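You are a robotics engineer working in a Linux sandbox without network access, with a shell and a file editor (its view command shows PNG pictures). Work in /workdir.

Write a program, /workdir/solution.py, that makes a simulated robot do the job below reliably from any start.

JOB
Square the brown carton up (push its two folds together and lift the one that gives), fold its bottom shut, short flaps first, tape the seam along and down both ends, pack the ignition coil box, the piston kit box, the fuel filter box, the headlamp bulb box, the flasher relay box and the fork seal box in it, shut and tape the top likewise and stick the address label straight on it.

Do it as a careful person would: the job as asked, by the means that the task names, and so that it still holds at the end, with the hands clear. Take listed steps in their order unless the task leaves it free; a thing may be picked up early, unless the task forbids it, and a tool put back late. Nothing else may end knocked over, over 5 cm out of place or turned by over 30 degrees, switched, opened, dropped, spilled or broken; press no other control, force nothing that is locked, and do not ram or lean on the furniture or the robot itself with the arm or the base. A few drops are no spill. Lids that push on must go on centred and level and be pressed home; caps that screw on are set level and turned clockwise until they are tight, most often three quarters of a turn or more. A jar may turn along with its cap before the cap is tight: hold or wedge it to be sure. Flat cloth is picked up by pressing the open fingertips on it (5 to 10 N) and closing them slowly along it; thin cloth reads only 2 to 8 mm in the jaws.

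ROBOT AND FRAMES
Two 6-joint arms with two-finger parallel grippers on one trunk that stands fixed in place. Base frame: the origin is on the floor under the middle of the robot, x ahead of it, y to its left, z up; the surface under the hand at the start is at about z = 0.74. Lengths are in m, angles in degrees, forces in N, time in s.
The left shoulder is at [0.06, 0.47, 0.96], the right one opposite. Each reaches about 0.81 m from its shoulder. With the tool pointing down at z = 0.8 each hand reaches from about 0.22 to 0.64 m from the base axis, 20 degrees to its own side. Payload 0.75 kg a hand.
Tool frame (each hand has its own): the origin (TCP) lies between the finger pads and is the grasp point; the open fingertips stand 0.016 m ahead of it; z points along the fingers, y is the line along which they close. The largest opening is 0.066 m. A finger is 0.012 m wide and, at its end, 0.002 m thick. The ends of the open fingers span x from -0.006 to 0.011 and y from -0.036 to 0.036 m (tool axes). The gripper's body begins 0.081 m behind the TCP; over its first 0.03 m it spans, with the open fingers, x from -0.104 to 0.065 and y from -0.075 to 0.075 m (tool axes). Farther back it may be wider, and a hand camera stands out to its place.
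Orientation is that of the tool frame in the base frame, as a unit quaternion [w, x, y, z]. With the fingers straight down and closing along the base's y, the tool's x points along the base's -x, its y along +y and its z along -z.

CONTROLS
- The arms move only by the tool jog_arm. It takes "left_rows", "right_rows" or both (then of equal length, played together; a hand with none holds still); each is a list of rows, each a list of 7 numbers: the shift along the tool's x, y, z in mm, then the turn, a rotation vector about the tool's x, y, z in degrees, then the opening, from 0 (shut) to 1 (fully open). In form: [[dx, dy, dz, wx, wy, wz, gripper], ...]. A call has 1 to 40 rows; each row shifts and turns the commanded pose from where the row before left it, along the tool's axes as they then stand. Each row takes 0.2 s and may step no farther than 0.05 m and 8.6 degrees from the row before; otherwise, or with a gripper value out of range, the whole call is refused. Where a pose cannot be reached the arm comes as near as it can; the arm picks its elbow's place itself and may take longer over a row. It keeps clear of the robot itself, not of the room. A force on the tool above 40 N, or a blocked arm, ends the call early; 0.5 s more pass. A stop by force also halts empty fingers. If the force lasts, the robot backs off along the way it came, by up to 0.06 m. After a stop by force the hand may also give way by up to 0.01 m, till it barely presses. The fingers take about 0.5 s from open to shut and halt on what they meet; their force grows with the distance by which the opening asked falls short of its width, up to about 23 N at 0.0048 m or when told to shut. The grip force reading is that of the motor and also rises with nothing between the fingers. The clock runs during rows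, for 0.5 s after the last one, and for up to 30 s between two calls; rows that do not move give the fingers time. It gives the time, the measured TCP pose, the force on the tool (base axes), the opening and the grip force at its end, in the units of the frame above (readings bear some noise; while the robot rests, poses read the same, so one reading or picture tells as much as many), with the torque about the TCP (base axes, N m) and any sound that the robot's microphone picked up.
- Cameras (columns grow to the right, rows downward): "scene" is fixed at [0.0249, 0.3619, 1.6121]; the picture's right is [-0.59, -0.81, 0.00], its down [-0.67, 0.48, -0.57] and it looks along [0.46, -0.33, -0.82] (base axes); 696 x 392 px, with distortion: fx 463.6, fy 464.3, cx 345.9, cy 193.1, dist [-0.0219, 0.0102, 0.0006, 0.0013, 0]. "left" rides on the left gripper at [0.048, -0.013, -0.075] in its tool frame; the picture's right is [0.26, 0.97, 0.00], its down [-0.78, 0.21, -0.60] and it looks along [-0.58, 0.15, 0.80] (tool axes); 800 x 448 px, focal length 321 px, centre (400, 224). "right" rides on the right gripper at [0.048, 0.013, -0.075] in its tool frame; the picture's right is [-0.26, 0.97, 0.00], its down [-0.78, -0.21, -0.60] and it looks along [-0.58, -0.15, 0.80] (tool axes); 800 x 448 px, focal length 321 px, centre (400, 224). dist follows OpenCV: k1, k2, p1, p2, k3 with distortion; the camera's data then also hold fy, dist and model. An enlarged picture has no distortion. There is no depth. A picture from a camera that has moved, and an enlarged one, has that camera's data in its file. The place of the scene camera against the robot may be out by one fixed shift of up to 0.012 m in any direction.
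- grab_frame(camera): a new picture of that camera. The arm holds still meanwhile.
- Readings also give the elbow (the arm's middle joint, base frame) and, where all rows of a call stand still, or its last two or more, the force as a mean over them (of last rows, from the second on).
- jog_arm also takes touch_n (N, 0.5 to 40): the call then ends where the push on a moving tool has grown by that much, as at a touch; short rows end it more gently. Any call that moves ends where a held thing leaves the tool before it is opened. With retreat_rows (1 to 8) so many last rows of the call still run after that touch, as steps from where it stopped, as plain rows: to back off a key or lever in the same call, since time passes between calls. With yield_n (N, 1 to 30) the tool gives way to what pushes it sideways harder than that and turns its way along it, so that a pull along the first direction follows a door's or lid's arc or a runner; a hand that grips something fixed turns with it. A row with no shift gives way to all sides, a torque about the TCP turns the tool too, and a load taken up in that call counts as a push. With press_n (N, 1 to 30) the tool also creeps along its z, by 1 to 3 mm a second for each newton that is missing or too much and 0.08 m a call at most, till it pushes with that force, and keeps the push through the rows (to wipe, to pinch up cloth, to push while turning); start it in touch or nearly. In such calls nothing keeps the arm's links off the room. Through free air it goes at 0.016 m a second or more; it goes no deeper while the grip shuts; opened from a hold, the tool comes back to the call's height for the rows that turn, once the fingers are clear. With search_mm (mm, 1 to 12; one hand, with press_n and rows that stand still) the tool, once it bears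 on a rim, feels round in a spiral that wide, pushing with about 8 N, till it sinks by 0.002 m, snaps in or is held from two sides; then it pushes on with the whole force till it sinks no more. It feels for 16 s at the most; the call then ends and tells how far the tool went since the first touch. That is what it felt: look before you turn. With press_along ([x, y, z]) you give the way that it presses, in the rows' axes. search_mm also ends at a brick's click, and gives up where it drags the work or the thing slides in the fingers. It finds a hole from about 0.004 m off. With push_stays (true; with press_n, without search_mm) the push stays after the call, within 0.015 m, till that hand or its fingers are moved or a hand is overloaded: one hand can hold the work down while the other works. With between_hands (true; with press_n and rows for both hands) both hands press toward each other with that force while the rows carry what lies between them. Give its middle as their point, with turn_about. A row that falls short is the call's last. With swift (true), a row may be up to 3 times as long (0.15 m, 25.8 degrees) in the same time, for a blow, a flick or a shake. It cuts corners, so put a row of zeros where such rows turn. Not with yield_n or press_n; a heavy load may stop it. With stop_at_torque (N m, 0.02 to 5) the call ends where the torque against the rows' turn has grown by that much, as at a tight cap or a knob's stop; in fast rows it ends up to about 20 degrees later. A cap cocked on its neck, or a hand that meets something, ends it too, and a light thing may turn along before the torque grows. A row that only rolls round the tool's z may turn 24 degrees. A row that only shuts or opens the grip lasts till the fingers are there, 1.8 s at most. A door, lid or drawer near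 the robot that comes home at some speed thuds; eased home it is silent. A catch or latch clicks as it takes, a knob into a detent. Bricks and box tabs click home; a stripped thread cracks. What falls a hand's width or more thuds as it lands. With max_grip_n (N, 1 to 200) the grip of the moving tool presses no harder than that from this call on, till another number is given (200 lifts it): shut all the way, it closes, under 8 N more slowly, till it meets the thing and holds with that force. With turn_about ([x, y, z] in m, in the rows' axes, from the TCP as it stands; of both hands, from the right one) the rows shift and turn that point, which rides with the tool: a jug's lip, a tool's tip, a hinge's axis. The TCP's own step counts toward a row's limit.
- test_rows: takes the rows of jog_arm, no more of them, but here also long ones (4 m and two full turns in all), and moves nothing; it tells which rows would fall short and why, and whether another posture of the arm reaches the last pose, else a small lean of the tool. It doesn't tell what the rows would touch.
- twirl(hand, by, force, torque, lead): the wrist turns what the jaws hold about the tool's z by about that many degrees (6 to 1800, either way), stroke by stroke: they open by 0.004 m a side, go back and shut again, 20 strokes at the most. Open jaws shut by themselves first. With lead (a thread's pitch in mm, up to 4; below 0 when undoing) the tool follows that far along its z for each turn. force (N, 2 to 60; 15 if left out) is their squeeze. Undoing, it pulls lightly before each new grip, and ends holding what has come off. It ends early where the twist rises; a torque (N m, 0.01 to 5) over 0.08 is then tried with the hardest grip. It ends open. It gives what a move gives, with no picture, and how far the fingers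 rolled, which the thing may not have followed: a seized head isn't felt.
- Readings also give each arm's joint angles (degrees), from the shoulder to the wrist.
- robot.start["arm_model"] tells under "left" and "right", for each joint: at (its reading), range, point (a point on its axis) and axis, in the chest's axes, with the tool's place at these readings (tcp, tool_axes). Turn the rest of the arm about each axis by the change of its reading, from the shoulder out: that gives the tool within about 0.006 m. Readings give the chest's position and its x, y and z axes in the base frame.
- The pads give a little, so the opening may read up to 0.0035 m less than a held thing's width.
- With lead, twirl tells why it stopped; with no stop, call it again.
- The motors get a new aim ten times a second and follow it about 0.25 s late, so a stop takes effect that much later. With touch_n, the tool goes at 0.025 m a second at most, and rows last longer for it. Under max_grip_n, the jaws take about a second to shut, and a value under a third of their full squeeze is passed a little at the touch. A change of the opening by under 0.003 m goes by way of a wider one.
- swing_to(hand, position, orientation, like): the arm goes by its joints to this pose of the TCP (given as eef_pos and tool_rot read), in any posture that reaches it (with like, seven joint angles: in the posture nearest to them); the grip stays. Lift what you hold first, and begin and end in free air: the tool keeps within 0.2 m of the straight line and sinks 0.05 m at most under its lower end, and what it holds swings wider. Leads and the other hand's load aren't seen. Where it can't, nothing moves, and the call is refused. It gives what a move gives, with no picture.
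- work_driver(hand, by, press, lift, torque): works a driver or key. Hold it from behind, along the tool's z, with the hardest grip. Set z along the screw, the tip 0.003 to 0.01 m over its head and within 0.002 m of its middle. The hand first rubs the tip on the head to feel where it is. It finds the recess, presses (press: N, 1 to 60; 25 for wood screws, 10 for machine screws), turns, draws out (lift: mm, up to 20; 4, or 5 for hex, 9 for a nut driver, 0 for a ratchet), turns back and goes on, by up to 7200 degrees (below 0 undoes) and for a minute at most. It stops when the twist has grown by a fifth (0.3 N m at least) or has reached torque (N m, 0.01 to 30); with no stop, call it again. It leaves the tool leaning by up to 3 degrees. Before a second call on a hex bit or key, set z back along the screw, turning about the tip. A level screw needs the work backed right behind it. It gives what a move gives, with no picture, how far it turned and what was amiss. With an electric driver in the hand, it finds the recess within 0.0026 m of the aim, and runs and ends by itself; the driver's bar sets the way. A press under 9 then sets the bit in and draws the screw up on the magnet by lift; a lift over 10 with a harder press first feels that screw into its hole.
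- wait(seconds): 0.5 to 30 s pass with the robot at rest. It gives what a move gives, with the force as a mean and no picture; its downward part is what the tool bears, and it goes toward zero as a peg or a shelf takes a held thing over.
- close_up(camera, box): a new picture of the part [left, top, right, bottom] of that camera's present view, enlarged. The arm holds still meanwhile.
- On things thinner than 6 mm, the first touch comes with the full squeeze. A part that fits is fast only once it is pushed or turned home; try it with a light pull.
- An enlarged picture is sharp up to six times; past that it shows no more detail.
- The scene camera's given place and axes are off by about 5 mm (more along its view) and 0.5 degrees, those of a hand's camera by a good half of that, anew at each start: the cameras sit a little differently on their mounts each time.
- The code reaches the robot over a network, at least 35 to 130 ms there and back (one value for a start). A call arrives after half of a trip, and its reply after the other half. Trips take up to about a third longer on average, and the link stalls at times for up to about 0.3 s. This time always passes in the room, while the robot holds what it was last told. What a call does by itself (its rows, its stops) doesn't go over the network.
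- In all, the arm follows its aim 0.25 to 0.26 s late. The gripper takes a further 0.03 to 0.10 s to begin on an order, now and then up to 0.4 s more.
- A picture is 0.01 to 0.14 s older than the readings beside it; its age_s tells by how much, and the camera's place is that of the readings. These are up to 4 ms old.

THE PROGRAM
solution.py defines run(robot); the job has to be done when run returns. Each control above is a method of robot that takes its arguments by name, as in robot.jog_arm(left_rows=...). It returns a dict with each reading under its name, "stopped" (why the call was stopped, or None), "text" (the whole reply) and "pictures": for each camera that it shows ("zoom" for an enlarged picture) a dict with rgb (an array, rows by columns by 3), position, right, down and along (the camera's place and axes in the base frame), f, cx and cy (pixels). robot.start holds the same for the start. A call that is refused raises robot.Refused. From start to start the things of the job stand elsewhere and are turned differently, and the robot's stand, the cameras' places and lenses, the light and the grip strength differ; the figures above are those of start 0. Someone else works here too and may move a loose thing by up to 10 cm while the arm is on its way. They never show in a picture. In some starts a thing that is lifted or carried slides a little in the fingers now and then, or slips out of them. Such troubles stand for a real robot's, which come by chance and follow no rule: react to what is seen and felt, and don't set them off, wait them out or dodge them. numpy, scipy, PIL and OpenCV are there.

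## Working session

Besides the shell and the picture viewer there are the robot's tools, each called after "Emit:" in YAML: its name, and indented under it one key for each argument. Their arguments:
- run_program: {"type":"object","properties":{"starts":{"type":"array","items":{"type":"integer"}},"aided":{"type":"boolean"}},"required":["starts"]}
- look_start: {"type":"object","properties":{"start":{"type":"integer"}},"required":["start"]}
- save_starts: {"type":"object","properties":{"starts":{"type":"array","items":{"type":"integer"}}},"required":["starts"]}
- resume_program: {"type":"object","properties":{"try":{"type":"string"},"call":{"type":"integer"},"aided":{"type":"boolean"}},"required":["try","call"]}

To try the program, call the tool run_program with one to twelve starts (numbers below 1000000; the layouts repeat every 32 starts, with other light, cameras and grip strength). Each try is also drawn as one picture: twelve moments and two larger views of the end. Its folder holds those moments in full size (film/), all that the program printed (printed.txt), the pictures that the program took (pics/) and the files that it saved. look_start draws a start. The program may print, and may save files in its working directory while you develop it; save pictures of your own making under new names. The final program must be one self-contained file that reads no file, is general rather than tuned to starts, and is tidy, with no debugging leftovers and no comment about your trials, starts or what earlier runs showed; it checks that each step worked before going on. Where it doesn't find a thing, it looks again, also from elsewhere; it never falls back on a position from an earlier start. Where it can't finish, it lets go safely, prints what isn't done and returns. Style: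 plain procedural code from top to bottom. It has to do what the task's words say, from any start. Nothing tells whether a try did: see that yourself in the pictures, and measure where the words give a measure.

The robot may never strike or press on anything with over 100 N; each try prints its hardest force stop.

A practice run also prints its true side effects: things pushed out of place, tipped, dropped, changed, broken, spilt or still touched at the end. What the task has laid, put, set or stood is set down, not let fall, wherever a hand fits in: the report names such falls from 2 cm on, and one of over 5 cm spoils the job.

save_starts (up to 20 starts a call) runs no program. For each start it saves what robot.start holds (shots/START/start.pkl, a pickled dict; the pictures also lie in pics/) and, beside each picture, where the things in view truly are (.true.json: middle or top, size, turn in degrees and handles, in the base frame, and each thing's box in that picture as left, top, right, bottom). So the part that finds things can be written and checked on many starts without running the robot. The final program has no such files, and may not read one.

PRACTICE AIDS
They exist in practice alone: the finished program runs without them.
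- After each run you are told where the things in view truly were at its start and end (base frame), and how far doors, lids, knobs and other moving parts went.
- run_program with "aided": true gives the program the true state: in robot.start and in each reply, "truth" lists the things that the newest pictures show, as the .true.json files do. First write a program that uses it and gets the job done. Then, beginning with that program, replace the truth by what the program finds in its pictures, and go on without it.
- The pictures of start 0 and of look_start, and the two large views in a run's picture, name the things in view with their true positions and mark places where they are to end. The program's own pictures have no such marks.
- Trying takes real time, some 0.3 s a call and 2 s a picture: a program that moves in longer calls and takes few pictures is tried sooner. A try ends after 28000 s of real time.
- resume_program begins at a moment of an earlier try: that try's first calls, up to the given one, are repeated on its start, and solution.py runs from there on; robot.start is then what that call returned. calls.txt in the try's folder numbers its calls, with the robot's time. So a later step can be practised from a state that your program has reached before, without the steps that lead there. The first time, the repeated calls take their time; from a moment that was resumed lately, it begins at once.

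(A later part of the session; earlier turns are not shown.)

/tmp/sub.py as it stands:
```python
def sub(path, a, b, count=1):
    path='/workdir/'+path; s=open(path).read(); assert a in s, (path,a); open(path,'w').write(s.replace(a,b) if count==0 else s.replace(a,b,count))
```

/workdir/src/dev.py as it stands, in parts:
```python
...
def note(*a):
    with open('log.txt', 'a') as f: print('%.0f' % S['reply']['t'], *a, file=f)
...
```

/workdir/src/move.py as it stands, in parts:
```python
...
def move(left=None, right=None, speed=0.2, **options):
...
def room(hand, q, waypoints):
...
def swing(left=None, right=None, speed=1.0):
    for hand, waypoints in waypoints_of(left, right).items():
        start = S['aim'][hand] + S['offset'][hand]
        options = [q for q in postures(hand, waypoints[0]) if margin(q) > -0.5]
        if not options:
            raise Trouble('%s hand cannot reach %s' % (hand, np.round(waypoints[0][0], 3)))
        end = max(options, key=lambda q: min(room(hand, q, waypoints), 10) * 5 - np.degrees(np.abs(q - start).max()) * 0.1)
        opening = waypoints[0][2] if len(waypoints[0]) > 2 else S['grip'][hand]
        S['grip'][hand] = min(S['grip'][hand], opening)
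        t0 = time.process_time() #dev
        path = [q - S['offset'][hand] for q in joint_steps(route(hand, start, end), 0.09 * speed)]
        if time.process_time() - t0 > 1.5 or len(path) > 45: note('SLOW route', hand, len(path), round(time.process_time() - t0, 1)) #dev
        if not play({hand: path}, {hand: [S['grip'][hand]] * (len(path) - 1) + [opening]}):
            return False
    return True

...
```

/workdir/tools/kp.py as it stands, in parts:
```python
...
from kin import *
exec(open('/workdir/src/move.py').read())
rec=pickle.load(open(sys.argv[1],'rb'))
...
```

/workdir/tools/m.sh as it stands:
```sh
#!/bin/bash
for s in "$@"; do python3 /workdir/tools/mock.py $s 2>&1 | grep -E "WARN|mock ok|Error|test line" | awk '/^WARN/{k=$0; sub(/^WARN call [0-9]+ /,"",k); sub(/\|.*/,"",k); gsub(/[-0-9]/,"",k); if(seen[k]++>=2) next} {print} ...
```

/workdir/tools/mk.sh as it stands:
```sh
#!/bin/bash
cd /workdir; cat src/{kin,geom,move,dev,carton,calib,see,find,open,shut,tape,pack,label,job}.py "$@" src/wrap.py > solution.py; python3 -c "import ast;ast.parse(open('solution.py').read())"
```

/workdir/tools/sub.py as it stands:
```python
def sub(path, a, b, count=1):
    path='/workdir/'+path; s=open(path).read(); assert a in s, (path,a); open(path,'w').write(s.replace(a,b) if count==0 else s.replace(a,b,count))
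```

```bash
cd /workdir; cat src/tape.py src/shut.py
```

```text
WALL_PRESS, TAPE_LEG = 5.7, 0.038
IN_JAWS, DROOP, SLANT = np.array([0.044, 0, 0.009]), 46, 45.5
TAPE = np.vstack([band(line, 0.048) for line in (ring([0.131, 0.025], 0.054), ring(ROLLER[:2], ROLLER_RADIUS), [(0.17, 0.025), ROLLER[:2]])])

def gun_in_jaws(slant, along, across, pry):
    """The roller's place and the gun's axes in the tool frame: the gun hangs slanted between the jaws, tipped sideways by pry."""
    forward = np.array([sind(slant), 0, cosd(slant)])
    level = np.column_stack([forward, -EY, np.cross(forward, -EY)])
    G = level @ turned(EZ, pry)
    return level @ [along, 0, across] + G @ (ROLLER - EX * 0.033), G

def carry_gun(pry):
    roller, G = S['gun'] = gun_in_jaws(*S['hanging'], pry)
    S['pry'], S['contact']['right'], S['weight']['right'] = pry, roller, (4.5, roller + G @ [-0.11, 0.045, 0])
    S['load']['right'] = np.array([(*(roller + G @ [a, b, 0]), r) for a, b, r in
                                   ((0, 0.005, 0.03), (-0.105, 0.062, 0.06), (-0.05, 0.02, 0.03), (-0.24, 0.04, 0.02), (-0.28, 0.04, 0.02))])

def see_gun_in_jaws():
    """The left hand, which holds the flaps down, sees between its fingers how the gun hangs."""
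    S['tag'] = 'jaws' #dev
    view, (p, R) = prepare(take_picture('left')), pose('right')
    if MOCK(): return #dev

    def shape(x):
        roller, G = gun_in_jaws(*x, S['pry'])
        return ((TAPE - ROLLER) @ G.T + roller) @ R.T + p

    x, agrees = max((fit([view], 'tape', shape, S['hanging'] + [by, 0, 0], [1, 0.003, 0.003], np.array([12, 0.007, 0.004])) for by in (0, -9, 9)), key=lambda found: found[1])
    gun_in_hand(); note('jaws', round(agrees, 2), x, S['inhand']) #dev
    if agrees > 0.58:
        S['hanging'] = x
        carry_gun(S['pry'])

def about_the_nose(lying, droop, in_jaws, lift=0.0):
    """The right hand, pointing down, as it raises the handle of the gun whose nose stays on the table."""
    foot, G = lying
    return foot + G @ ([-0.007, 0, GUN_MIDDLE] + NOSE + turned(EY, droop) @ (in_jaws - NOSE)) + EZ * lift, tool(-EZ, G[:, 0])

def take_gun():
    """Held lightly, the gun sags till its handle rests against the palm; then the jaws hold it fast."""
    for attempt in range(4):
        lying = see_gun()
        S.setdefault('gun home', (lying, S['where']['tape gun']))
        at = lambda droop, lift=0.0: about_the_nose(lying, droop, IN_JAWS, lift)
        swing(right=[(*at(0, 0.1), 1), at(0), at(DROOP, 0.06)])
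        move(right=at(0, 0.05), speed=0.1)
        if not has_moved('tape gun', 'right', *lying, 0.003 * attempt) and move(right=(*at(0), 0.65), speed=0.025, touch_n=15):
            rep('at handle') #dev
            grip(right=0, rows=7, max_grip_n=9)
            rep('light grip') #dev
            if abs(S['reply']['right_grip_width'] - THINGS['tape gun'][2]) < 0.004:
                S['held']['right'], S['hanging'] = 'tape gun', np.array([SLANT, 0.0, 0.0])
                move(right=[at(droop) for droop in np.linspace(0, DROOP, 7)], speed=0.08)
                gun_in_hand(); rep('drooped ' + S['inhand']) #dev
                grip(right=0, rows=4, max_grip_n=200)
                move(right=at(DROOP, 0.06), speed=0.08)
                carry_gun(0)
                return
            grip(right=0.65, rows=4, max_grip_n=200)
        move(right=at(0, 0.1), speed=0.1)
    raise Trouble('the tape gun cannot be picked up')

def put_gun_back():
    (roller, held), (lying, place) = gun_in_jaws(*S['hanging'], 0), S['gun home']
    slant = np.degrees(np.arctan2(held[2, 0], held[0, 0]))
    at = lambda droop, lift=0.0: about_the_nose(lying, droop, ROLLER - held.T @ roller, lift)
    swing(right=[at(slant, 0.06), at(0)], speed=0.7)
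    move(right=at(slant, 0.004), speed=0.08)
    carry_nothing('right')
    move(right=[at(droop) for droop in np.linspace(slant, 8, 6)], speed=0.06)
    move(right=at(0, -0.004), speed=0.02, touch_n=6)
    grip(right=0.65, rows=4)
    move(right=at(0, 0.1), speed=0.1)
    S['where']['tape gun'] = place
    rep('gun back', pic=True); show('gun') #dev

def with_gun(work):
    for _ in range(3):
        try:
            if not S['held']['right']:
                take_gun()
            return work()
        except Slipped:
            S['where']['tape gun'] = np.append(pose('right')[0][:2], 0)
            note('SLIPPED gun', pose('right')[0]); snap(); show('gun') #dev
            come_away('right', 1.0)
            grip(right=1, max_grip_n=200)
    raise Trouble('the tape gun keeps slipping out of the fingers')

def gun_at(u, z, tilt, n=0.0):
    """The right hand's pose for this place of the roller; the gun banks toward the shoulder as far as the arm needs it."""
    rim, U, N = carton_frame()
    f, w = -EZ * cosd(tilt) - U * sind(tilt), -U * cosd(tilt) + EZ * sind(tilt)
    for bank in range(30):
        R = turned(U, -bank) @ np.column_stack([f, w, np.cross(f, w)]) @ S['gun'][1].T
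        goal = rim + U * u + N * n + EZ * (z + BOARD) - R @ S['gun'][0], R
        if ease('right', [goal]) > 0.018:
            break
    return goal

def roller_place():
    (rim, B), (p, R) = S['carton'], pose('right')
    return (p + R @ S['gun'][0] - rim - EZ * BOARD) @ B

def roll(*stages, along=0.0, down=0.0, speed=0.03):
    move(right=[gun_at(*stage) for stage in stages], speed=speed, push={'right': carton_frame()[1] * along - EZ * down})
    rim, B = S['carton']; snap(at=rim + B @ [stages[-1][0] * 0.5, 0, 0.06], half=0.17); r, G = gun_in_hand(False); q, R = pose('right'); c = truth().get('brown carton'); I = lambda v: (np.array(v) * 1e3).round().astype(int) #dev
    note(' ', I(stages[-1][:2]), stages[-1][2], I(stages[-1][3:]), 'true', I((q + R @ r - rim - EZ * BOARD) @ B), 'rigid', I(roller_place()), 'felt', (felt('right') @ B).round(1), S['inhand'], c and (c['centre'][:2], c['yaw'])) #dev

def press_on_wall(u, z, tilt, n):
    """The gun tips between the jaws as the wall pushes back: it has tipped so far that the roller lies at u."""
    roll((u, z, tilt, n), along=-np.sign(u) * WALL_PRESS, speed=0.007)
    roller, G = S['gun']
    rate = pose('right')[1] @ G @ [0.033, 0.2, 0] @ carton_frame()[1]
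    carry_gun(np.clip(S['pry'] + np.degrees((u - roller_place()[0]) / rate), -11, 11))

def tape_far_end():
    end, r = HL + BOARD, ROLLER_RADIUS
    x = end + r
    for n in (0, 0, 0.01, -0.01):
        roll((-x - 0.018, 0.04, -10, 0.005), speed=0.06)
        see_gun_in_jaws()
        roll((-x - 0.018, 0.01, -20, n), (-x - 0.016, -0.03, -25, n), speed=0.08)
        roll((-x - 0.006, -0.029, -25, n))
        heard('rip')
        press_on_wall(-x, -0.028, -25, n)
        roll((-x, -TAPE_LEG, -22, n), along=WALL_PRESS, speed=0.015)
        roll((-x, 0.0, -22, n), along=WALL_PRESS)
        roll((-x, 0.0, -22, n), speed=0.003)
        carry_gun(1)
        if MOCK(): S['sounds'] = 'rip' #dev
        if heard('rip'):
            roll((-x - 0.005, r + 0.008, -18, n), (-end + 0.012, r + 0.008, 0, 0))
            return
    raise Trouble('the tape does not take on the end wall')

def tape_along(start, stop, tilts):
    r = ROLLER_RADIUS
    for attempt, n in enumerate((0, 0, 0.012, -0.012, 0.024, -0.024)):
        if attempt:
            back = max(start - 0.025, 0.008 - HL)
            roll((stop, r + 0.007, tilts[1]))
            if stop < 0:
                see_gun_in_jaws()
            roll((back, r + 0.007, tilts[0], n))
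            roll((back, r, tilts[0], n), down=8, speed=0.006)
        heard('rip')
        roll((stop, r, tilts[1], n), along=1, down=7)
        if MOCK(): S['sounds'] = 'rip' #dev
        if heard('rip'):
            return
    raise Trouble('the tape does not take on the seam')

def tape_seam():
    end, r = HL + BOARD, ROLLER_RADIUS
    swing(right=[gun_at(-0.1, 0.04, 0), gun_at(-end - 0.035, -0.04, -25), gun_at(0, 0, 0), gun_at(end, 0, 55)], speed=0.7)
    tape_far_end()
    roll((-end + 0.012, r + 0.004, 0))
    roll((-end + 0.012, r, 0), down=7, speed=0.004)
    carry_gun(-1)
    tape_along(-end + 0.012, -0.055, (0, 0))
    tape_along(-0.055, -0.005, (0, 3))
    across, aside = holding(70, 50, 0.6, -0.02), holding(10, 32, 0, -0.05)
    move(left=[shifted(across, EZ * 0.02), shifted(aside, EZ * 0.02), shifted(aside, EZ * 0.004)], speed=0.1)
    move(left=aside, speed=0.04, push={'left': -EZ * 15})
    tape_along(-0.005, 0.05, (3, 12))
    tape_along(0.05, end - 0.009, (12, 25))
    tape_near_end()

def tape_near_end():
    end, r = HL + BOARD, ROLLER_RADIUS
    x = end + r
    roll((end - 0.009, r + 0.007, 25), speed=0.008)
    roll((x + 0.004, r + 0.005, 50), speed=0.06)
    for n in (0, 0.012, -0.012, 0.024, -0.024):
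        roll((x + 0.005, -0.018, 58, n))
        heard('rip')
        press_on_wall(x, -0.02, 58, n)
        roll((x, -0.02, 53, n), along=-WALL_PRESS, speed=0.015)
        roll((x, -TAPE_LEG, 53, n), along=-WALL_PRESS)
        if MOCK(): S['sounds'] = 'rip' #dev
        if heard('rip'):
            break
        roll((x + 0.01, -TAPE_LEG, 55, n), speed=0.008)
    else:
        raise Trouble('the tape does not take on the end wall')
    for tilt in (46, 40, 34, 28):
        roll((x, -TAPE_LEG, tilt, n), along=-WALL_PRESS * 0.8)
        cut = heard('snap')
        if cut:
            break
    roll((x + 0.015, -TAPE_LEG, tilt, n))
    move(right=[gun_at(x + 0.02, -0.02, min(tilt, 35)), gun_at(x + 0.015, 0.04, 25, 0.05), gun_at(0.08, 0.05, 15, 0.13)], speed=0.08)
    if MOCK(): return #dev
    if not (cut or heard('snap')):
        raise Trouble('the tape is not cut')

def tape_shut():
    with_gun(tape_seam)
    try:
        with_gun(put_gun_back)
    except Trouble as trouble:
        if S['held']['right']:
            raise
        print('The tape gun is not back in its place: %s.' % trouble)
    move(left=shifted(aimed('left'), EZ * 0.05), speed=0.1)
    if min(see_carton()[1::2]) < 80:
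        raise Trouble('the tape does not hold the flaps shut')

def fold_short_flap(hand):
    """One hand's fingertips fold the flap on its end well past level, while the other hand holds the other end."""
    rim, U, N = carton_frame()
    lever, other, s = 0.045, HANDS[hand == 'left'], 1 if hand == 'left' else -1

    def pad(angle, shift=0.0):
        lean = 20 - 7 * np.clip((angle - 30) / 60, 0, 1)
        R = turned(N, 12 * (s > 0)) @ tool(-EZ * cosd(lean) + N * s * sind(lean), -N * s)
        return tip(rim + U * (shift + s * (HL - 0.0015 - lever * sind(angle) + 0.0055 * cosd(angle))) + N * s * 0.02
                   + EZ * (lever * cosd(angle) + BOARD * sind(angle) - 0.003), R)

    if hand == 'left':
        clamp = rim - U * (HL + BOARD / 2) + turned(EZ, -S['shear']) @ N * 0.028 + EZ * 0.006, tool(-EZ, N)
        away, around, holding = (*shifted(clamp, EZ * 0.095), 0.7), (*clamp, 0.7), (*clamp, 0)
    else:
        away, around, holding = brace(other, 0.025, -0.011), brace(other, 0.002), brace(other)
    swing(**{other: [away, holding]})
    swing(**{hand: [pad(-20, s * 0.018), pad(125)]})
    mock_free('near', 'far') #dev
    move(**{hand: pad(-20), other: around}, speed=0.08)
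    move(**{other: [holding] * 4})
    rep('holding', pic=rim) #dev
    shift = 0.0
    for angle in (0, 25, 50, 75, 100, 125):
        force = (0.15 + 0.0006 * angle) / lever * (0.6 if angle < 10 else 1)
        move(**{hand: [pad(angle - 12, shift), pad(angle, shift)], other: holding}, speed=0.05,
             push={hand: -(U * s * cosd(angle) + EZ * sind(angle)) * force, other: U * s * max(0, cosd(angle)) * force * 0.8})
        shift = (pose(other)[0] - aimed(other)[0]) @ U
        rep('fold %d' % angle) #dev
    take_reply(S['robot'].wait(seconds=3))
    rep('folded', pic=rim) #dev
    move(**{hand: [pad(100, shift), shifted(pad(65, shift), EZ * 0.005), shifted(pad(30, shift + s * 0.02), EZ * 0.01)], other: holding}, speed=0.1)
    move(**{other: [around] * 3 + [away]}, speed=0.1)
    keep_clear_of_carton(near=70, far=70 * (s < 0))
    rep('released') #dev

def fold_short_flaps():
    for hand, flap in zip(HANDS, (0, 2)):
        for _ in range(3):
            fold_short_flap(hand)
            if see_carton()[flap] > 45:
                break
        else:
            raise Trouble('a short flap does not stay folded')

def on_long_flap(hand, angle, over, pitch, lift=0.0, shift=0.0):
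    rim, U, N = carton_frame()
    inward, along, skew = (N, 0.05, 20) if hand == 'left' else (-N, -0.035, -22)
    R = tool((inward * cosd(skew) - U * sind(skew)) * cosd(pitch) - EZ * sind(pitch), -EZ)
    p = rim + EZ * lift + U * along + inward * (shift - HW) + turned(np.cross(EZ, inward), angle) @ (EZ * (FLAP + min(over, 0)) - inward * BOARD)
    return p - R @ [0.0085 + 0.194 * max(over, 0), 0, 0.016 - max(over, 0)], R, 0

def holding(skew, pitch, opening, across):
    rim, U, N = carton_frame()
    R = tool((N * cosd(skew) - U * sind(skew)) * cosd(pitch) - EZ * sind(pitch), -EZ)
    return rim + EZ * BOARD + U * 0.062 + N * across - R @ [0.0085, opening * MAX_OPENING / 2, 0.016], R, opening

def press_long_flap(hand, steps):
    inward = carton_frame()[2] * (1 if hand == 'left' else -1)
    for angle, over, pitch, force in steps:
        move(**{hand: on_long_flap(hand, angle, over, pitch)}, speed=0.06, push={hand: -EZ * force + inward * 2 * (angle < 70)})
        rep('%s %d' % (hand, angle)) #dev

def fold_long_flaps():
    """The right hand holds the short flaps down till the left long flap lies on them; in the end the left hand holds both long ones."""
    rim, U, N = carton_frame()
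    flap = on_long_flap
    wedge = tip(rim + N * 0.028, tool(-N * cosd(72) - EZ * sind(72), -EZ), 1)
    across = holding(70, 50, 0.6, -0.02)
    by_the_edge = [(angle, 0.018, pitch, force) for angle, pitch, force in ((0, 0, 7), (15, 0, 11), (30, 0, 12), (45, 3, 10), (62, 14, 8))]
    swing(right=shifted(wedge, EZ * 0.05), left=[flap('left', 0, 0.03, 0, 0.02), flap('left', 90, -0.012, 30), across])
    mock_free('near', 'far', 'left') #dev
    move(right=shifted(wedge, EZ * 0.03), left=flap('left', 0, 0.02, 0, 0.002), speed=0.1)
    move(right=shifted(wedge, -EZ * 0.008), speed=0.04, push={'right': -EZ * 6})
    rep('shorts down', pic=True) #dev
    press_long_flap('left', by_the_edge)
    move(left=[flap('left', 45, 0.018, 3, 0.002), flap('left', 25, 0.018, 0, 0.012), flap('left', 10, 0.0, 20, 0.012, -0.012), flap('left', 15, -0.017, 35)], speed=0.1)
    press_long_flap('left', [(angle, -0.017, 35, force) for angle, force in ((35, 3), (55, 5), (75, 7), (90, 13))])
    grip(right=0.4)
    move(right=shifted(wedge[:2], EZ * 0.06 + N * 0.01 - U * 0.01), speed=0.1)
    rep('out', pic=True) #dev
    keep_clear_of_carton(90, 0, 90, 90)
    mock_free('near', 'far', 'left', 'body') #dev
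    swing(right=[flap('right', 0, 0.03, 0, 0.02), flap('right', 84, 0.018, 35)])
    mock_free('near', 'far', 'left', 'body', 'right') #dev
    move(right=flap('right', 0, 0.02, 0, 0.002), speed=0.06)
    press_long_flap('right', by_the_edge + [(74, 0.018, 26, 9), (84, 0.018, 36, 14)])
    move(left=[flap('left', 90, -0.017, 35, 0.02), shifted(across, EZ * 0.02), shifted(across, EZ * 0.006)], speed=0.1)
    move(left=across, speed=0.04, push={'left': -EZ * 20})
    move(right=[shifted(flap('right', 84, 0.018, 36), EZ * 0.02), flap('right', 90, -0.02, 36, 0.08)], speed=0.1)
    keep_clear_of_carton(90, 90, 90, 90)
    mock_free('near', 'far', 'left', 'body', 'right') #dev
    rep('held', pic=rim) #dev

def fold_shut():
    fold_short_flaps()
    for _ in range(2):
        fold_long_flaps()
        if min(see_carton(('right', 'right'))[1::2]) > 75:
            return
        move(left=shifted(aimed('left'), EZ * 0.03), speed=0.05)
        keep_clear_of_carton(70, 25, 70, 25)
        come_away('left', carton_frame()[0][2] + 0.12)
        see_carton()
    raise Trouble('the long flaps do not go down')
```

```bash
cd /workdir; cat > /tmp/p.py <<'E'
exec(open('tools/sub.py').read())
sub('src/move.py', "        end = max(options, key=lambda q: min(room(hand, q, waypoints), 10) * 5 - np.degrees(np.abs(q - start).max()) * 0.1)\n",
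"""        end = max(options, key=lambda q: min(room(hand, q, waypoints), 14) * 5 - np.degrees(np.abs(q - start).max()) * 0.1)
        old = max(options, key=lambda q: min(room(hand, q, waypoints), 10) * 5 - np.degrees(np.abs(q - start).max()) * 0.1) #dev
        if old is not end: note('POSTURE', hand, waypoints[0][0], [round(room(hand, q, waypoints)) for q in (old, end)], np.degrees(end).round()) #dev
""")
E
python3 /tmp/p.py; tools/mk.sh; for s in 3 2; do tools/m.sh $s | grep -v 'q5\|test line\|body.: 0\|fold_\|hold_again\|put_box_in '; grep POSTURE /tmp/mock/log.txt | cut -c1-200; done
```

```text
WARN call 372 {'left jump': -2} | tape_seam move(left=[shifted(across, EZ * 0.02), shifted(aside, EZ * 0.02), shif
mock ok, t=1163
54 POSTURE left [0.511 0.273 0.944] [13, 37] [ -0.  33.  13. -92.  80. -18.]
116 POSTURE right [ 0.51  -0.273  0.944] [13, 37] [ 0. 33. 14. 93. 80. 18.]
728 POSTURE left [0.511 0.362 0.928] [12, 53] [  -9.   11.   16.  -17.   40. -122.]
1088 POSTURE right [ 0.334 -0.052  0.963] [11, 17] [  74.   38.  -24.  -49.   94. -158.]
WARN call 412 {'left jump': -2} | tape_seam move(left=[shifted(across, EZ * 0.02), shifted(aside, EZ * 0.02), shif
mock ok, t=1251
54 POSTURE left [0.511 0.273 0.944] [13, 37] [ -0.  33.  13. -92.  80. -18.]
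116 POSTURE right [ 0.51  -0.273  0.944] [13, 37] [ 0. 33. 14. 93. 80. 18.]
728 POSTURE left [0.511 0.362 0.928] [12, 53] [  -9.   11.   16.  -17.   40. -122.]
1088 POSTURE right [ 0.334 -0.052  0.963] [11, 17] [  74.   38.  -24.  -49.   94. -158.]
54 POSTURE left [0.511 0.273 0.944] [13, 37] [ -0.  33.  13. -92.  80. -18.]
117 POSTURE right [ 0.511 -0.273  0.944] [13, 37] [ 0. 33. 13. 93. 80. 18.]
813 POSTURE left [0.563 0.338 0.929] [10, 48] [ -11.   20.    2.  -15.   44. -127.]
863 POSTURE left [0.376 0.261 0.908] [13, 51] [ -29.   -1.   37.  -18.   32. -120.]
```

```bash
cd /workdir; cat src/open.py src/find.py
```

```text
FLAT_PLACE = np.array([0.486, -0.05, -91])

def feel_down(hand, at, start):
    """Lowers the hand in small steps till it bears on something; gives the height at which it stands then."""
    for z in np.arange(start, start - 0.025, -0.002):
        move(**{hand: at(z)}, speed=0.03)
        above = (pose(hand)[0] - aimed(hand)[0])[2]
        if MOCK() and z < 0.001: return 0.0 #dev
        if above > 0.0028:
            note('felt down', hand, round((z + above) * 1e3, 1)) #dev
            return z + above
    raise Trouble('the %s hand feels nothing under it' % hand)

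def slide_flat(middle, K, goal):
    """Both hands' fingertips press on the flat carton and take it along."""
    end = np.append(goal[:2], middle[2]), turned(EZ, goal[2])
    halfway = between((middle, K), end, 0.5)[1]

    def at(hand, t, z):
        side, (place, axes) = np.sign(SHOULDER[hand][1]), between((middle, K), end, t)
        return tip(place + axes @ halfway.T @ [-0.03, 0.1 * side, z], tool([0.25, -0.25 * side, -1], -EX), 0)

    for hand in HANDS:
        swing(**{hand: [at(hand, 0, 0.08), at(hand, 0, 0), at(hand, 1, 0)]})
    move(**{h: at(h, 0, 0.02) for h in HANDS}, speed=0.1)
    move(**{h: [at(h, 0, 0.012)] * 3 for h in HANDS}, speed=0.04, push={h: -EZ * 6 for h in HANDS})
    move(**{h: [at(h, t, 0.012) for t in np.linspace(0, 1, 7)] for h in HANDS}, speed=0.05,
         push={h: unit(at(h, 1, 0)[0] - at(h, 0.8, 0)[0]) * 1.5 - EZ * 6 for h in HANDS})
    rep('slid') #dev
    move(**{h: [pose(h)] * 2 for h in HANDS}, push={h: -EZ * 3 for h in HANDS})
    move(**{h: shifted(aimed(h), EZ * 0.08) for h in HANDS}, speed=0.1)
    park('right')
    S['where']['flat carton'] = goal

def turning_stroke(place, turn):
    """The flat carton is turned near the table's front, midway between the tray and the tape roll."""
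    spot = np.array([0.375, (tray_edge() + S['where']['tape gun'][1] + 0.08) / 2 - 0.01])
    return np.append(spot, place[2] + np.clip(turn, -33, 33) * (np.linalg.norm(place[:2] - spot) < 0.03))

def room_at_fold(place):
    """How far the hand at the fold of the flat carton stays from the middle of the tape roll."""
    return np.linalg.norm(placed(np.array([0.243, -0.108, 0]), place) - placed(np.array([0.124, 0.025, 0]), S['where']['tape gun']))

def place_flat():
    for _ in range(12):
        middle, K = see_flat()
        off = S['where']['flat carton'] - FLAT_PLACE
        off[2] = nearest_turn(off[2], 0, 360)
        goal = FLAT_PLACE + [0, np.clip(off[1], -0.025, 0.025), 0]
        while room_at_fold(goal) < 0.086 and goal[2] > -96:
            goal += [0, 0.002 * (goal[1] < tray_edge() - 0.19), -1]
        roomy = room_at_fold(FLAT_PLACE + off) > min(0.078, room_at_fold(goal) - 0.008)
        note('room', room_at_fold(FLAT_PLACE + off).round(3), room_at_fold(goal).round(3), goal) #dev
        if roomy and -0.007 < off[0] < 0.014 and abs(off[1]) < 0.037 and -8 < off[2] < 5:
            return middle - K[:, 0] * HW, K
        slide_flat(middle, K, goal if abs(off[2]) < 22 else turning_stroke(FLAT_PLACE + off, -off[2]))
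    raise Trouble('the flat carton does not slide to its place')

def pinning(flat, v, z, u=0.022):
    """The left fingertips, shut, at the edge of the lower layer."""
    middle, K = flat
    R = K @ tool([0, sind(48), -cosd(48)], EX)
    return tip(middle + K @ [u, v, z] + R[:, 1] * 0.002 * np.sign(R[2, 1]), R)

def hooking(flat, u, z, v=-0.108, lean=22):
    """The right hand, open, with the pad of its outer finger facing the fold."""
    middle, K = flat
    R = K @ tool([-sind(lean), 0, -cosd(lean)], -EY)
    return tip(middle + K @ [u, v, z] + R[:, 1] * MAX_OPENING / 2, R, 1)

def fold_at(flat, angle):
    s, c = sind(angle), cosd(angle)
    return hooking(flat, 0.11 + 0.142 * c + 0.003 * s - 0.015 * s * c, 0.002 + 0.148 * sind(angle - 2) - 0.015 * s,
                   -0.108 + 0.03 * np.clip((angle - 40) / 50, 0, 1), 22 + 0.2 * max(angle - 15, 0))

def pin_lower_layer(flat):
    """The lower layer juts out a little: the left fingertips nudge the upper layer's edge and go down along it."""
    height = 0.0055
    for edge in (-0.12, -0.117, -0.114, -0.111):
        move(left=[pinning(flat, edge - 0.017, height + 0.004), pinning(flat, edge - 0.017, height), pinning(flat, edge - 0.013, height)], speed=0.03)
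        settle('left', tolerance=0.0007)
        where = lambda: ((pose('left')[0] - pinning(flat, 0, 0, 0)[0]) @ flat[1] * 1e3).round(1) #dev
        w0 = where() #dev
        move(left=pinning(flat, edge, height), speed=0.02)
        w1 = where() #dev
        move(left=[pinning(flat, edge, 0.002), pinning(flat, edge + 0.001, 0), pinning(flat, edge, -0.005, 0.02)], speed=0.02)
        level = (pose('left')[0] - pinning(flat, edge, 0)[0])[2]
        rep('pinned %s %s %s' % (w0, w1, where()), ['left']) #dev
        if 0.0015 < level < 0.0052 or MOCK(): #dev
            return edge #dev
        if 0.0015 < level < 0.0052:
            return edge
        move(left=pinning(flat, edge, level + 0.005), speed=0.03)
        height += 0.0012 * np.sign(0.0035 - level)
    move(left=pinning(flat, -0.14, 0.06), speed=0.1)

def lift_fold(flat):
    """With the lower layer held down, the right hand pushes one fold toward the other and lifts it; gives where the carton then lies."""
    swing(left=[pinning(flat, -0.137, 0.08), pinning(flat, -0.137, 0)], right=[hooking(flat, 0.272, 0.1), hooking(flat, 0.272, 0), fold_at(flat, 138)])
    move(left=pinning(flat, -0.137, 0.015), right=hooking(flat, 0.272, 0.015), speed=0.1)
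    lower = shifted(flat, EZ * feel_down('left', lambda z: pinning(flat, -0.137, z), 0.007))
    upper = shifted(flat, EZ * feel_down('right', lambda z: hooking(flat, 0.272, z), 0.007))
    S['table'] = min(lower[0][2], upper[0][2])
    move(right=hooking(upper, 0.272, 0.003), speed=0.03)
    edge = pin_lower_layer(lower)
    if edge is None:
        move(right=hooking(upper, 0.272, 0.08), speed=0.1)
        return None
    lower, upper = (shifted(layer, flat[1][:, 1] * (edge + 0.124)) for layer in (lower, upper))
    move(right=hooking(upper, 0.268, 0.003), speed=0.03)
    settle('right')
    upper = shifted(upper, flat[1][:, 0] * -0.002)
    move(right=hooking(upper, 0.25, 0.003), speed=0.02)
    move(right=[fold_at(upper, angle) for angle in (6, 10, 15)], speed=0.03)
    move(left=[pinning(lower, -0.111, -0.005, 0.02), pinning(lower, -0.115, -0.01, -0.01)], speed=0.02)
    rep('lifted', pic=flat[0]) #dev
    return upper

def hold_again(flat, angle):
    outside = shifted(fold_at(flat, angle), flat[1] @ [0.05, 0, 0.003])
    swing(left=[pinning(flat, -0.155, 0.05), pinning(flat, -0.115, 0, 0)], right=[shifted(outside, EZ * 0.06), fold_at(flat, 138)])
    move(left=[pinning(flat, -0.14, 0.012, 0), pinning(flat, -0.112, 0.008, 0), pinning(flat, -0.115, -0.011, 0)], right=outside, speed=0.05)

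def fold_past_square(flat, angle):
    """Card springs back, so the walls go well past upright and stay there for a while."""
    move(right=[fold_at(flat, a) for a in np.linspace(angle, 90, 16)], speed=0.06)
    move(left=pinning(flat, -0.115, -0.011, 0), speed=0.03)
    move(right=[fold_at(flat, a) for a in np.linspace(90, 139, 10)], speed=0.08)
    take_reply(S['robot'].wait(seconds=6))
    rep('sheared', pic=True) #dev
    move(right=[fold_at(flat, a) for a in np.linspace(139, 88, 7)], speed=0.1)
    move(right=[shifted(fold_at(flat, 88), flat[1] @ by) for by in ([0.06, 0, 0.003], [0.1, 0, 0.02])], speed=0.1)
    move(left=[pinning(flat, *at) for at in ((-0.118, 0.009, 0), (-0.155, 0.05, 0), (-0.165, 0.17, -0.2))], speed=0.1)

def square_up():
    shear = 90
    for _ in range(6):
        if shear > 70:
            S['solids'] = []
            flat, angle = lift_fold(place_flat()), 15
            if flat is None:
                continue
        else:
            flat, angle = (middle, K), 90 - shear
            hold_again(flat, angle)
        fold_past_square(flat, angle)
        S['solids'] = [(flat[0] + flat[1] @ [0.02, 0, HW], flat[1], np.array([0.14, HH + FLAP, HW + BOARD]))]
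        middle, K, shear = see_tube(*flat)
        if shear < 8:
            return middle, K, shear
        S['where']['flat carton'][:2] = (middle + K[:, 0] * HW)[:2]
    raise Trouble('the flat carton does not open')

def stand_up(middle, K, shear):
    """The right hand takes the upper bottom flap and stands the carton on its top flaps."""
    corner = np.array([sind(shear), 0, cosd(shear)]) * (HW + BOARD / 2)
    centre = middle + EZ * BOARD / 2 + K @ corner
    hold = lambda centre, K, back=0.0, opening=0: (centre + K @ (corner - EY * (HH + FLAP - 0.022 + back)), K @ tool(EY, EX), opening)
    B = turned(EZ, TAPING_PLACE[2])
    end, upright = np.append(TAPING_PLACE[:2], S['table'] + HH + FLAP), B @ turned(EX, -90)
    carry = [hold(centre + EZ * 0.04, K), hold(np.array([0.45, -0.05, 0.91]), K @ turned(EX, -30)),
             hold(np.array([0.385, -0.07, 0.91]), turned(EZ, -29) @ K @ turned(EX, -76)), hold(end + EZ * 0.03, upright)]
    swing(right=[hold(centre + EZ * 0.035, K, 0.085, 1)] + carry)
    move(right=hold(centre, K, 0.05, 1))
    move(right=hold(centre, K, 0, 0.8), speed=0.08)
    grip(right=0, rows=4)
    rep('pinch') #dev
    S['solids'] = []
    move(right=carry, speed=0.12)
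    move(right=hold(end - EZ * 0.002, upright), speed=0.04)
    rep('down') #dev
    grip(right=0.5)
    move(right=hold(end, upright, 0.07, 0.5), speed=0.1)
    S['carton'], S['shear'] = (end + EZ * HH, B), shear
    keep_clear_of_carton()

FLAT = block([-0.1865, -0.1255, 0], [0.1865, 0.1255, 0.009])
GUN = np.vstack([block([-0.0645, -0.0105, -0.014], [0.0645, 0.0105, 0.014]), disc([0.124, 0.025, 0.0265], 0.037)])
OTHER_VIEWS = np.array([(-0.02, 0, 0), (-0.09, 0.06, 0.02), (0.03, -0.06, 0.05), (-0.1, -0.05, 0.08), (0.04, 0.08, 0.1)])

def nearest_turn(angle, to, period=180):
    return to + (angle - to + period / 2) % period - period / 2

def slot_shade(views, place):
    """How dark the flat carton's top is along the slots between its flaps, if it lies so."""
    grid = placed(np.stack(np.broadcast_arrays(np.linspace(-0.043, -0.027, 17)[:, None], np.outer([-1, 1], np.linspace(0.06, 0.12, 20)).ravel(), 0.009), axis=-1), place)
    shades = []
    for v in views:
        shown = sampled(v, v['free'], grid).min(axis=0) > 0
        across = sampled(v, v['hsv'][2], grid)[:, shown]
        shades += list(1 - across.min(axis=0) / across.max(axis=0))
    return np.mean(shades)

def take_stock(views):
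    """First places of all things, from the pictures that calibrated the arms."""
    where = S['where'] = {}
    for name, side, within in (('flat carton', 0, 0.2), ('tray', 0.3, 0.2), ('tape gun', -0.3, 0.22), ('label', -0.42, 0.22)):
        where[name] = find_top(views, name, np.array([0.43, side]), within)[1]
    for name in BOXES:
        where[name] = find_top(views, name, where['tray'], 0.17)[1]
    for name in ('label', 'tape gun'):
        where[name][2] = nearest_turn(where[name][2], 0)
    where['flat carton'] = max((where['flat carton'] - [0, 0, turn] for turn in (0, 180)), key=lambda place: slot_shade(views, place))
    note('stock', *['%s %s' % (n[:3], judge(n)) for n in where]) #dev

def locate(name, hand, faces=None, count=1, turns=(0,)):
    """Finds a thing again from above, looking from elsewhere if it does not show; gives the point under its middle and its axes."""
    views, last, (kind, length, _, height) = [], S['where'][name], S['size'][name]
    target = np.append(last[:2], S['table'] + height)
    S['tag'] = name #dev
    for shift in OTHER_VIEWS:
        views.append(prepare(look_at(hand, target, target + shift + EZ * (0.2 + 0.35 * length))))
        if MOCK(): return np.append(last[:2], S['table']), turned(EZ, last[2]) #dev
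        if len(views) < count:
            continue
        match, place = find_top(views[-count:], name, last, 0.13 + 0.025 * (len(views) - count))
        place[2], found = nearest_turn(place[2], last[2]), match > 1.4
        if faces is not None:
            place, agrees = max((fit(views[-count:], kind, lambda x: placed(faces, x), place + [0, 0, turn], [0.003, 0.003, 1], np.array([0.004, 0.004, 2]))
                                 for turn in turns), key=lambda fitted: fitted[1])
            found = match > 0.8 and agrees > 0.8
        note('locate', name, round(match, 2), faces is not None and round(agrees, 2), judge(name, place)) #dev
        if found:
            S['where'][name] = place
            return np.append(place[:2], S['table']), turned(EZ, place[2])
    raise Trouble('the %s is not found' % name)

def tray_edge():
    (_, y, yaw), (_, length, width, _) = S['where']['tray'], THINGS['tray']
    return y - (length * abs(sind(yaw)) + width * abs(cosd(yaw))) / 2

def see_flat():
    return locate('flat carton', 'left', FLAT, 2)

def see_gun():
    return locate('tape gun', 'right', GUN + EZ * GUN_MIDDLE, turns=(0, 180))

def see_label():
    _, length, width, height = S['size']['label']
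    middle, axes = locate('label', 'right', block([-length / 2, -width / 2, height], [length / 2, width / 2, height])[:1], 2)
    return middle + EZ * height, axes[:, 0]

def has_moved(name, hand, foot, axes, slack, lift=0.0):
    """Whether the hand, which is near the thing, plainly sees it elsewhere than expected."""
    S['tag'] = 'check' #dev
    if MOCK(): return False #dev
    match, place = find_top([prepare(take_picture(hand))], name, foot, 0.06, lift)
    note('check', name, lift, round(match, 2), ((place[:2] - foot[:2]) @ axes[:2, :2] * 1e3).round(), judge(name, place)) #dev
    return match > 1.3 and (np.abs((place[:2] - foot[:2]) @ axes[:2, :2]) > np.array([0.014, 0.006]) + slack).any()

def find_fallen_box(name):
    """It may lie on any of its faces; gives whether it is in the carton."""
    (rim, B), (kind, length, width, top), spot = S['carton'], THINGS[name], np.append(pose('left')[0][:2], S['table'])
    S['tag'] = 'fallen' #dev
    view = prepare(look_at('left', rim - EZ * 0.05, rim + EZ * 0.24))
    floor = drawn(view, (block([-HL, -HW, 0], [HL, HW, -0.07])[:1]) @ B.T + rim) & drawn(view, block([-HL, -HW, 0], [HL, HW, FLAP])[:1] @ B.T + rim)
    shown = (cv2.erode((evidence(view, kind) > 0).astype(np.uint8), np.ones((5, 5))) & floor).sum() / floor.sum()
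    views, found = [prepare(look_at('left', spot, spot + shift + EZ * 0.32)) for shift in OTHER_VIEWS[:3]], []
    for a, b, height in ((length, width, top - TRAY_FLOOR), (length, top - TRAY_FLOOR, width), (width, top - TRAY_FLOOR, length)):
        S['size'][name] = kind, max(a, b), min(a, b), height + TRAY_FLOOR
        found.append((*find_top(views, name, spot, 0.22), S['size'][name]))
    match, S['where'][name], S['size'][name] = max(found, key=lambda candidate: candidate[0])
    note('fallen', name, round(shown, 3), [(round(f[0], 2), f[1].round(3)) for f in found], truth().get(name)) #dev
    return match < 1.5 and shown > 0.015

def carton_views(middle, hands, attempt):
    eyes = [(-0.12, 0.2, 0.32), (-0.12, -0.24, 0.32)] if hands == HANDS else [(-0.16, -0.2, 0.3), (0.1, -0.24, 0.3)]
    S['tag'] = 'carton' #dev
    return [prepare(look_at(hand, middle, middle + eye + OTHER_VIEWS[attempt] * attempt / 2)) for hand, eye in zip(hands, eyes)]

def lying_tube(x):
    faces = tube(x[3], np.zeros(4), 2 * HH + FLAP) + turned(EZ, -x[3]) @ EY * (HW + BOARD) + EZ * HH
    return placed(faces @ turned(EX, 90).T, x)

def see_tube(middle, K):
    """The carton on its front wall: that wall's middle, its axes, and by how much the carton is off square (90 is flat)."""
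    yaw = np.degrees(logrot(K)[2])
    for attempt in range(3):
        views = carton_views(middle + EZ * 0.05, HANDS, attempt)
        if MOCK(): S['tubes'] = S.get('tubes', 0) + 1; return middle, K, 2 if S['tubes'] > 1 else 20 #dev
        x, agrees = max((fit(views, 'card', lying_tube, np.array([*middle[:2], yaw, shear]), [0.008, 0.008, 3, 6]) for shear in (5, 45, 85)), key=lambda found: found[1])
        note('tube', round(agrees, 2), x, judge_tube(x)) #dev
        if agrees > 0.75:
            return np.append(x[:2], S['table']), turned(EZ, x[2]), x[3]
    raise Trouble('the carton is not found')

def fit_carton(views, x, height):
    """Only the outline counts: what shows through the mouth is left out."""
    def shape(x):
        faces = tube(x[3], x[4:], height)
        return placed(np.vstack([faces, [faces[::2, 0]]]) + EZ * height, x)

    mouth = placed(block([0.015 - HL, 0.015 - HW, 0], [HL - 0.015, HW - 0.015, height])[:1], x)
    views = [dict(view, free=view['free'] & 1 - drawn(view, mouth)) for view in views]
    maps = [(view, evidence(view, 'card')) for view in views]
    for k in range(4, 8):
        upright = x * (np.arange(8) != k)
        if x[k] > 45 and cover(maps, shape(upright)) > cover(maps, shape(x)) + 500:
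            x = upright
    return fit(views, 'card', shape, x, [0.008, 0.008, 3, 3, 6, 6, 6, 6], np.array([0.05, 0.05, 20, 8, 15, 15, 15, 15]))

def see_carton(hands=HANDS):
    """Measures the standing carton anew, beginning with where it should be; gives its flaps' angles."""
    rim, B = S['carton']
    height = rim[2] - S['table']
    x = np.array([*rim[:2], np.degrees(logrot(B)[2]), S['shear'], *S['flaps']])
    for attempt in range(3):
        views = carton_views(rim - EZ * 0.03, hands, attempt)
        if MOCK(): return S['flaps'] #dev
        x, agrees = fit_carton(views, x, height)
        note('carton', round(agrees, 2), x.round(3), judge_carton(x)) #dev
        if agrees > 0.75:
            S['carton'], S['shear'] = (np.append(x[:2], rim[2]), turned(EZ, x[2])), x[3]
            keep_clear_of_carton(*S['flaps'])
            return x[4:]
    raise Trouble('the carton is not found')
```

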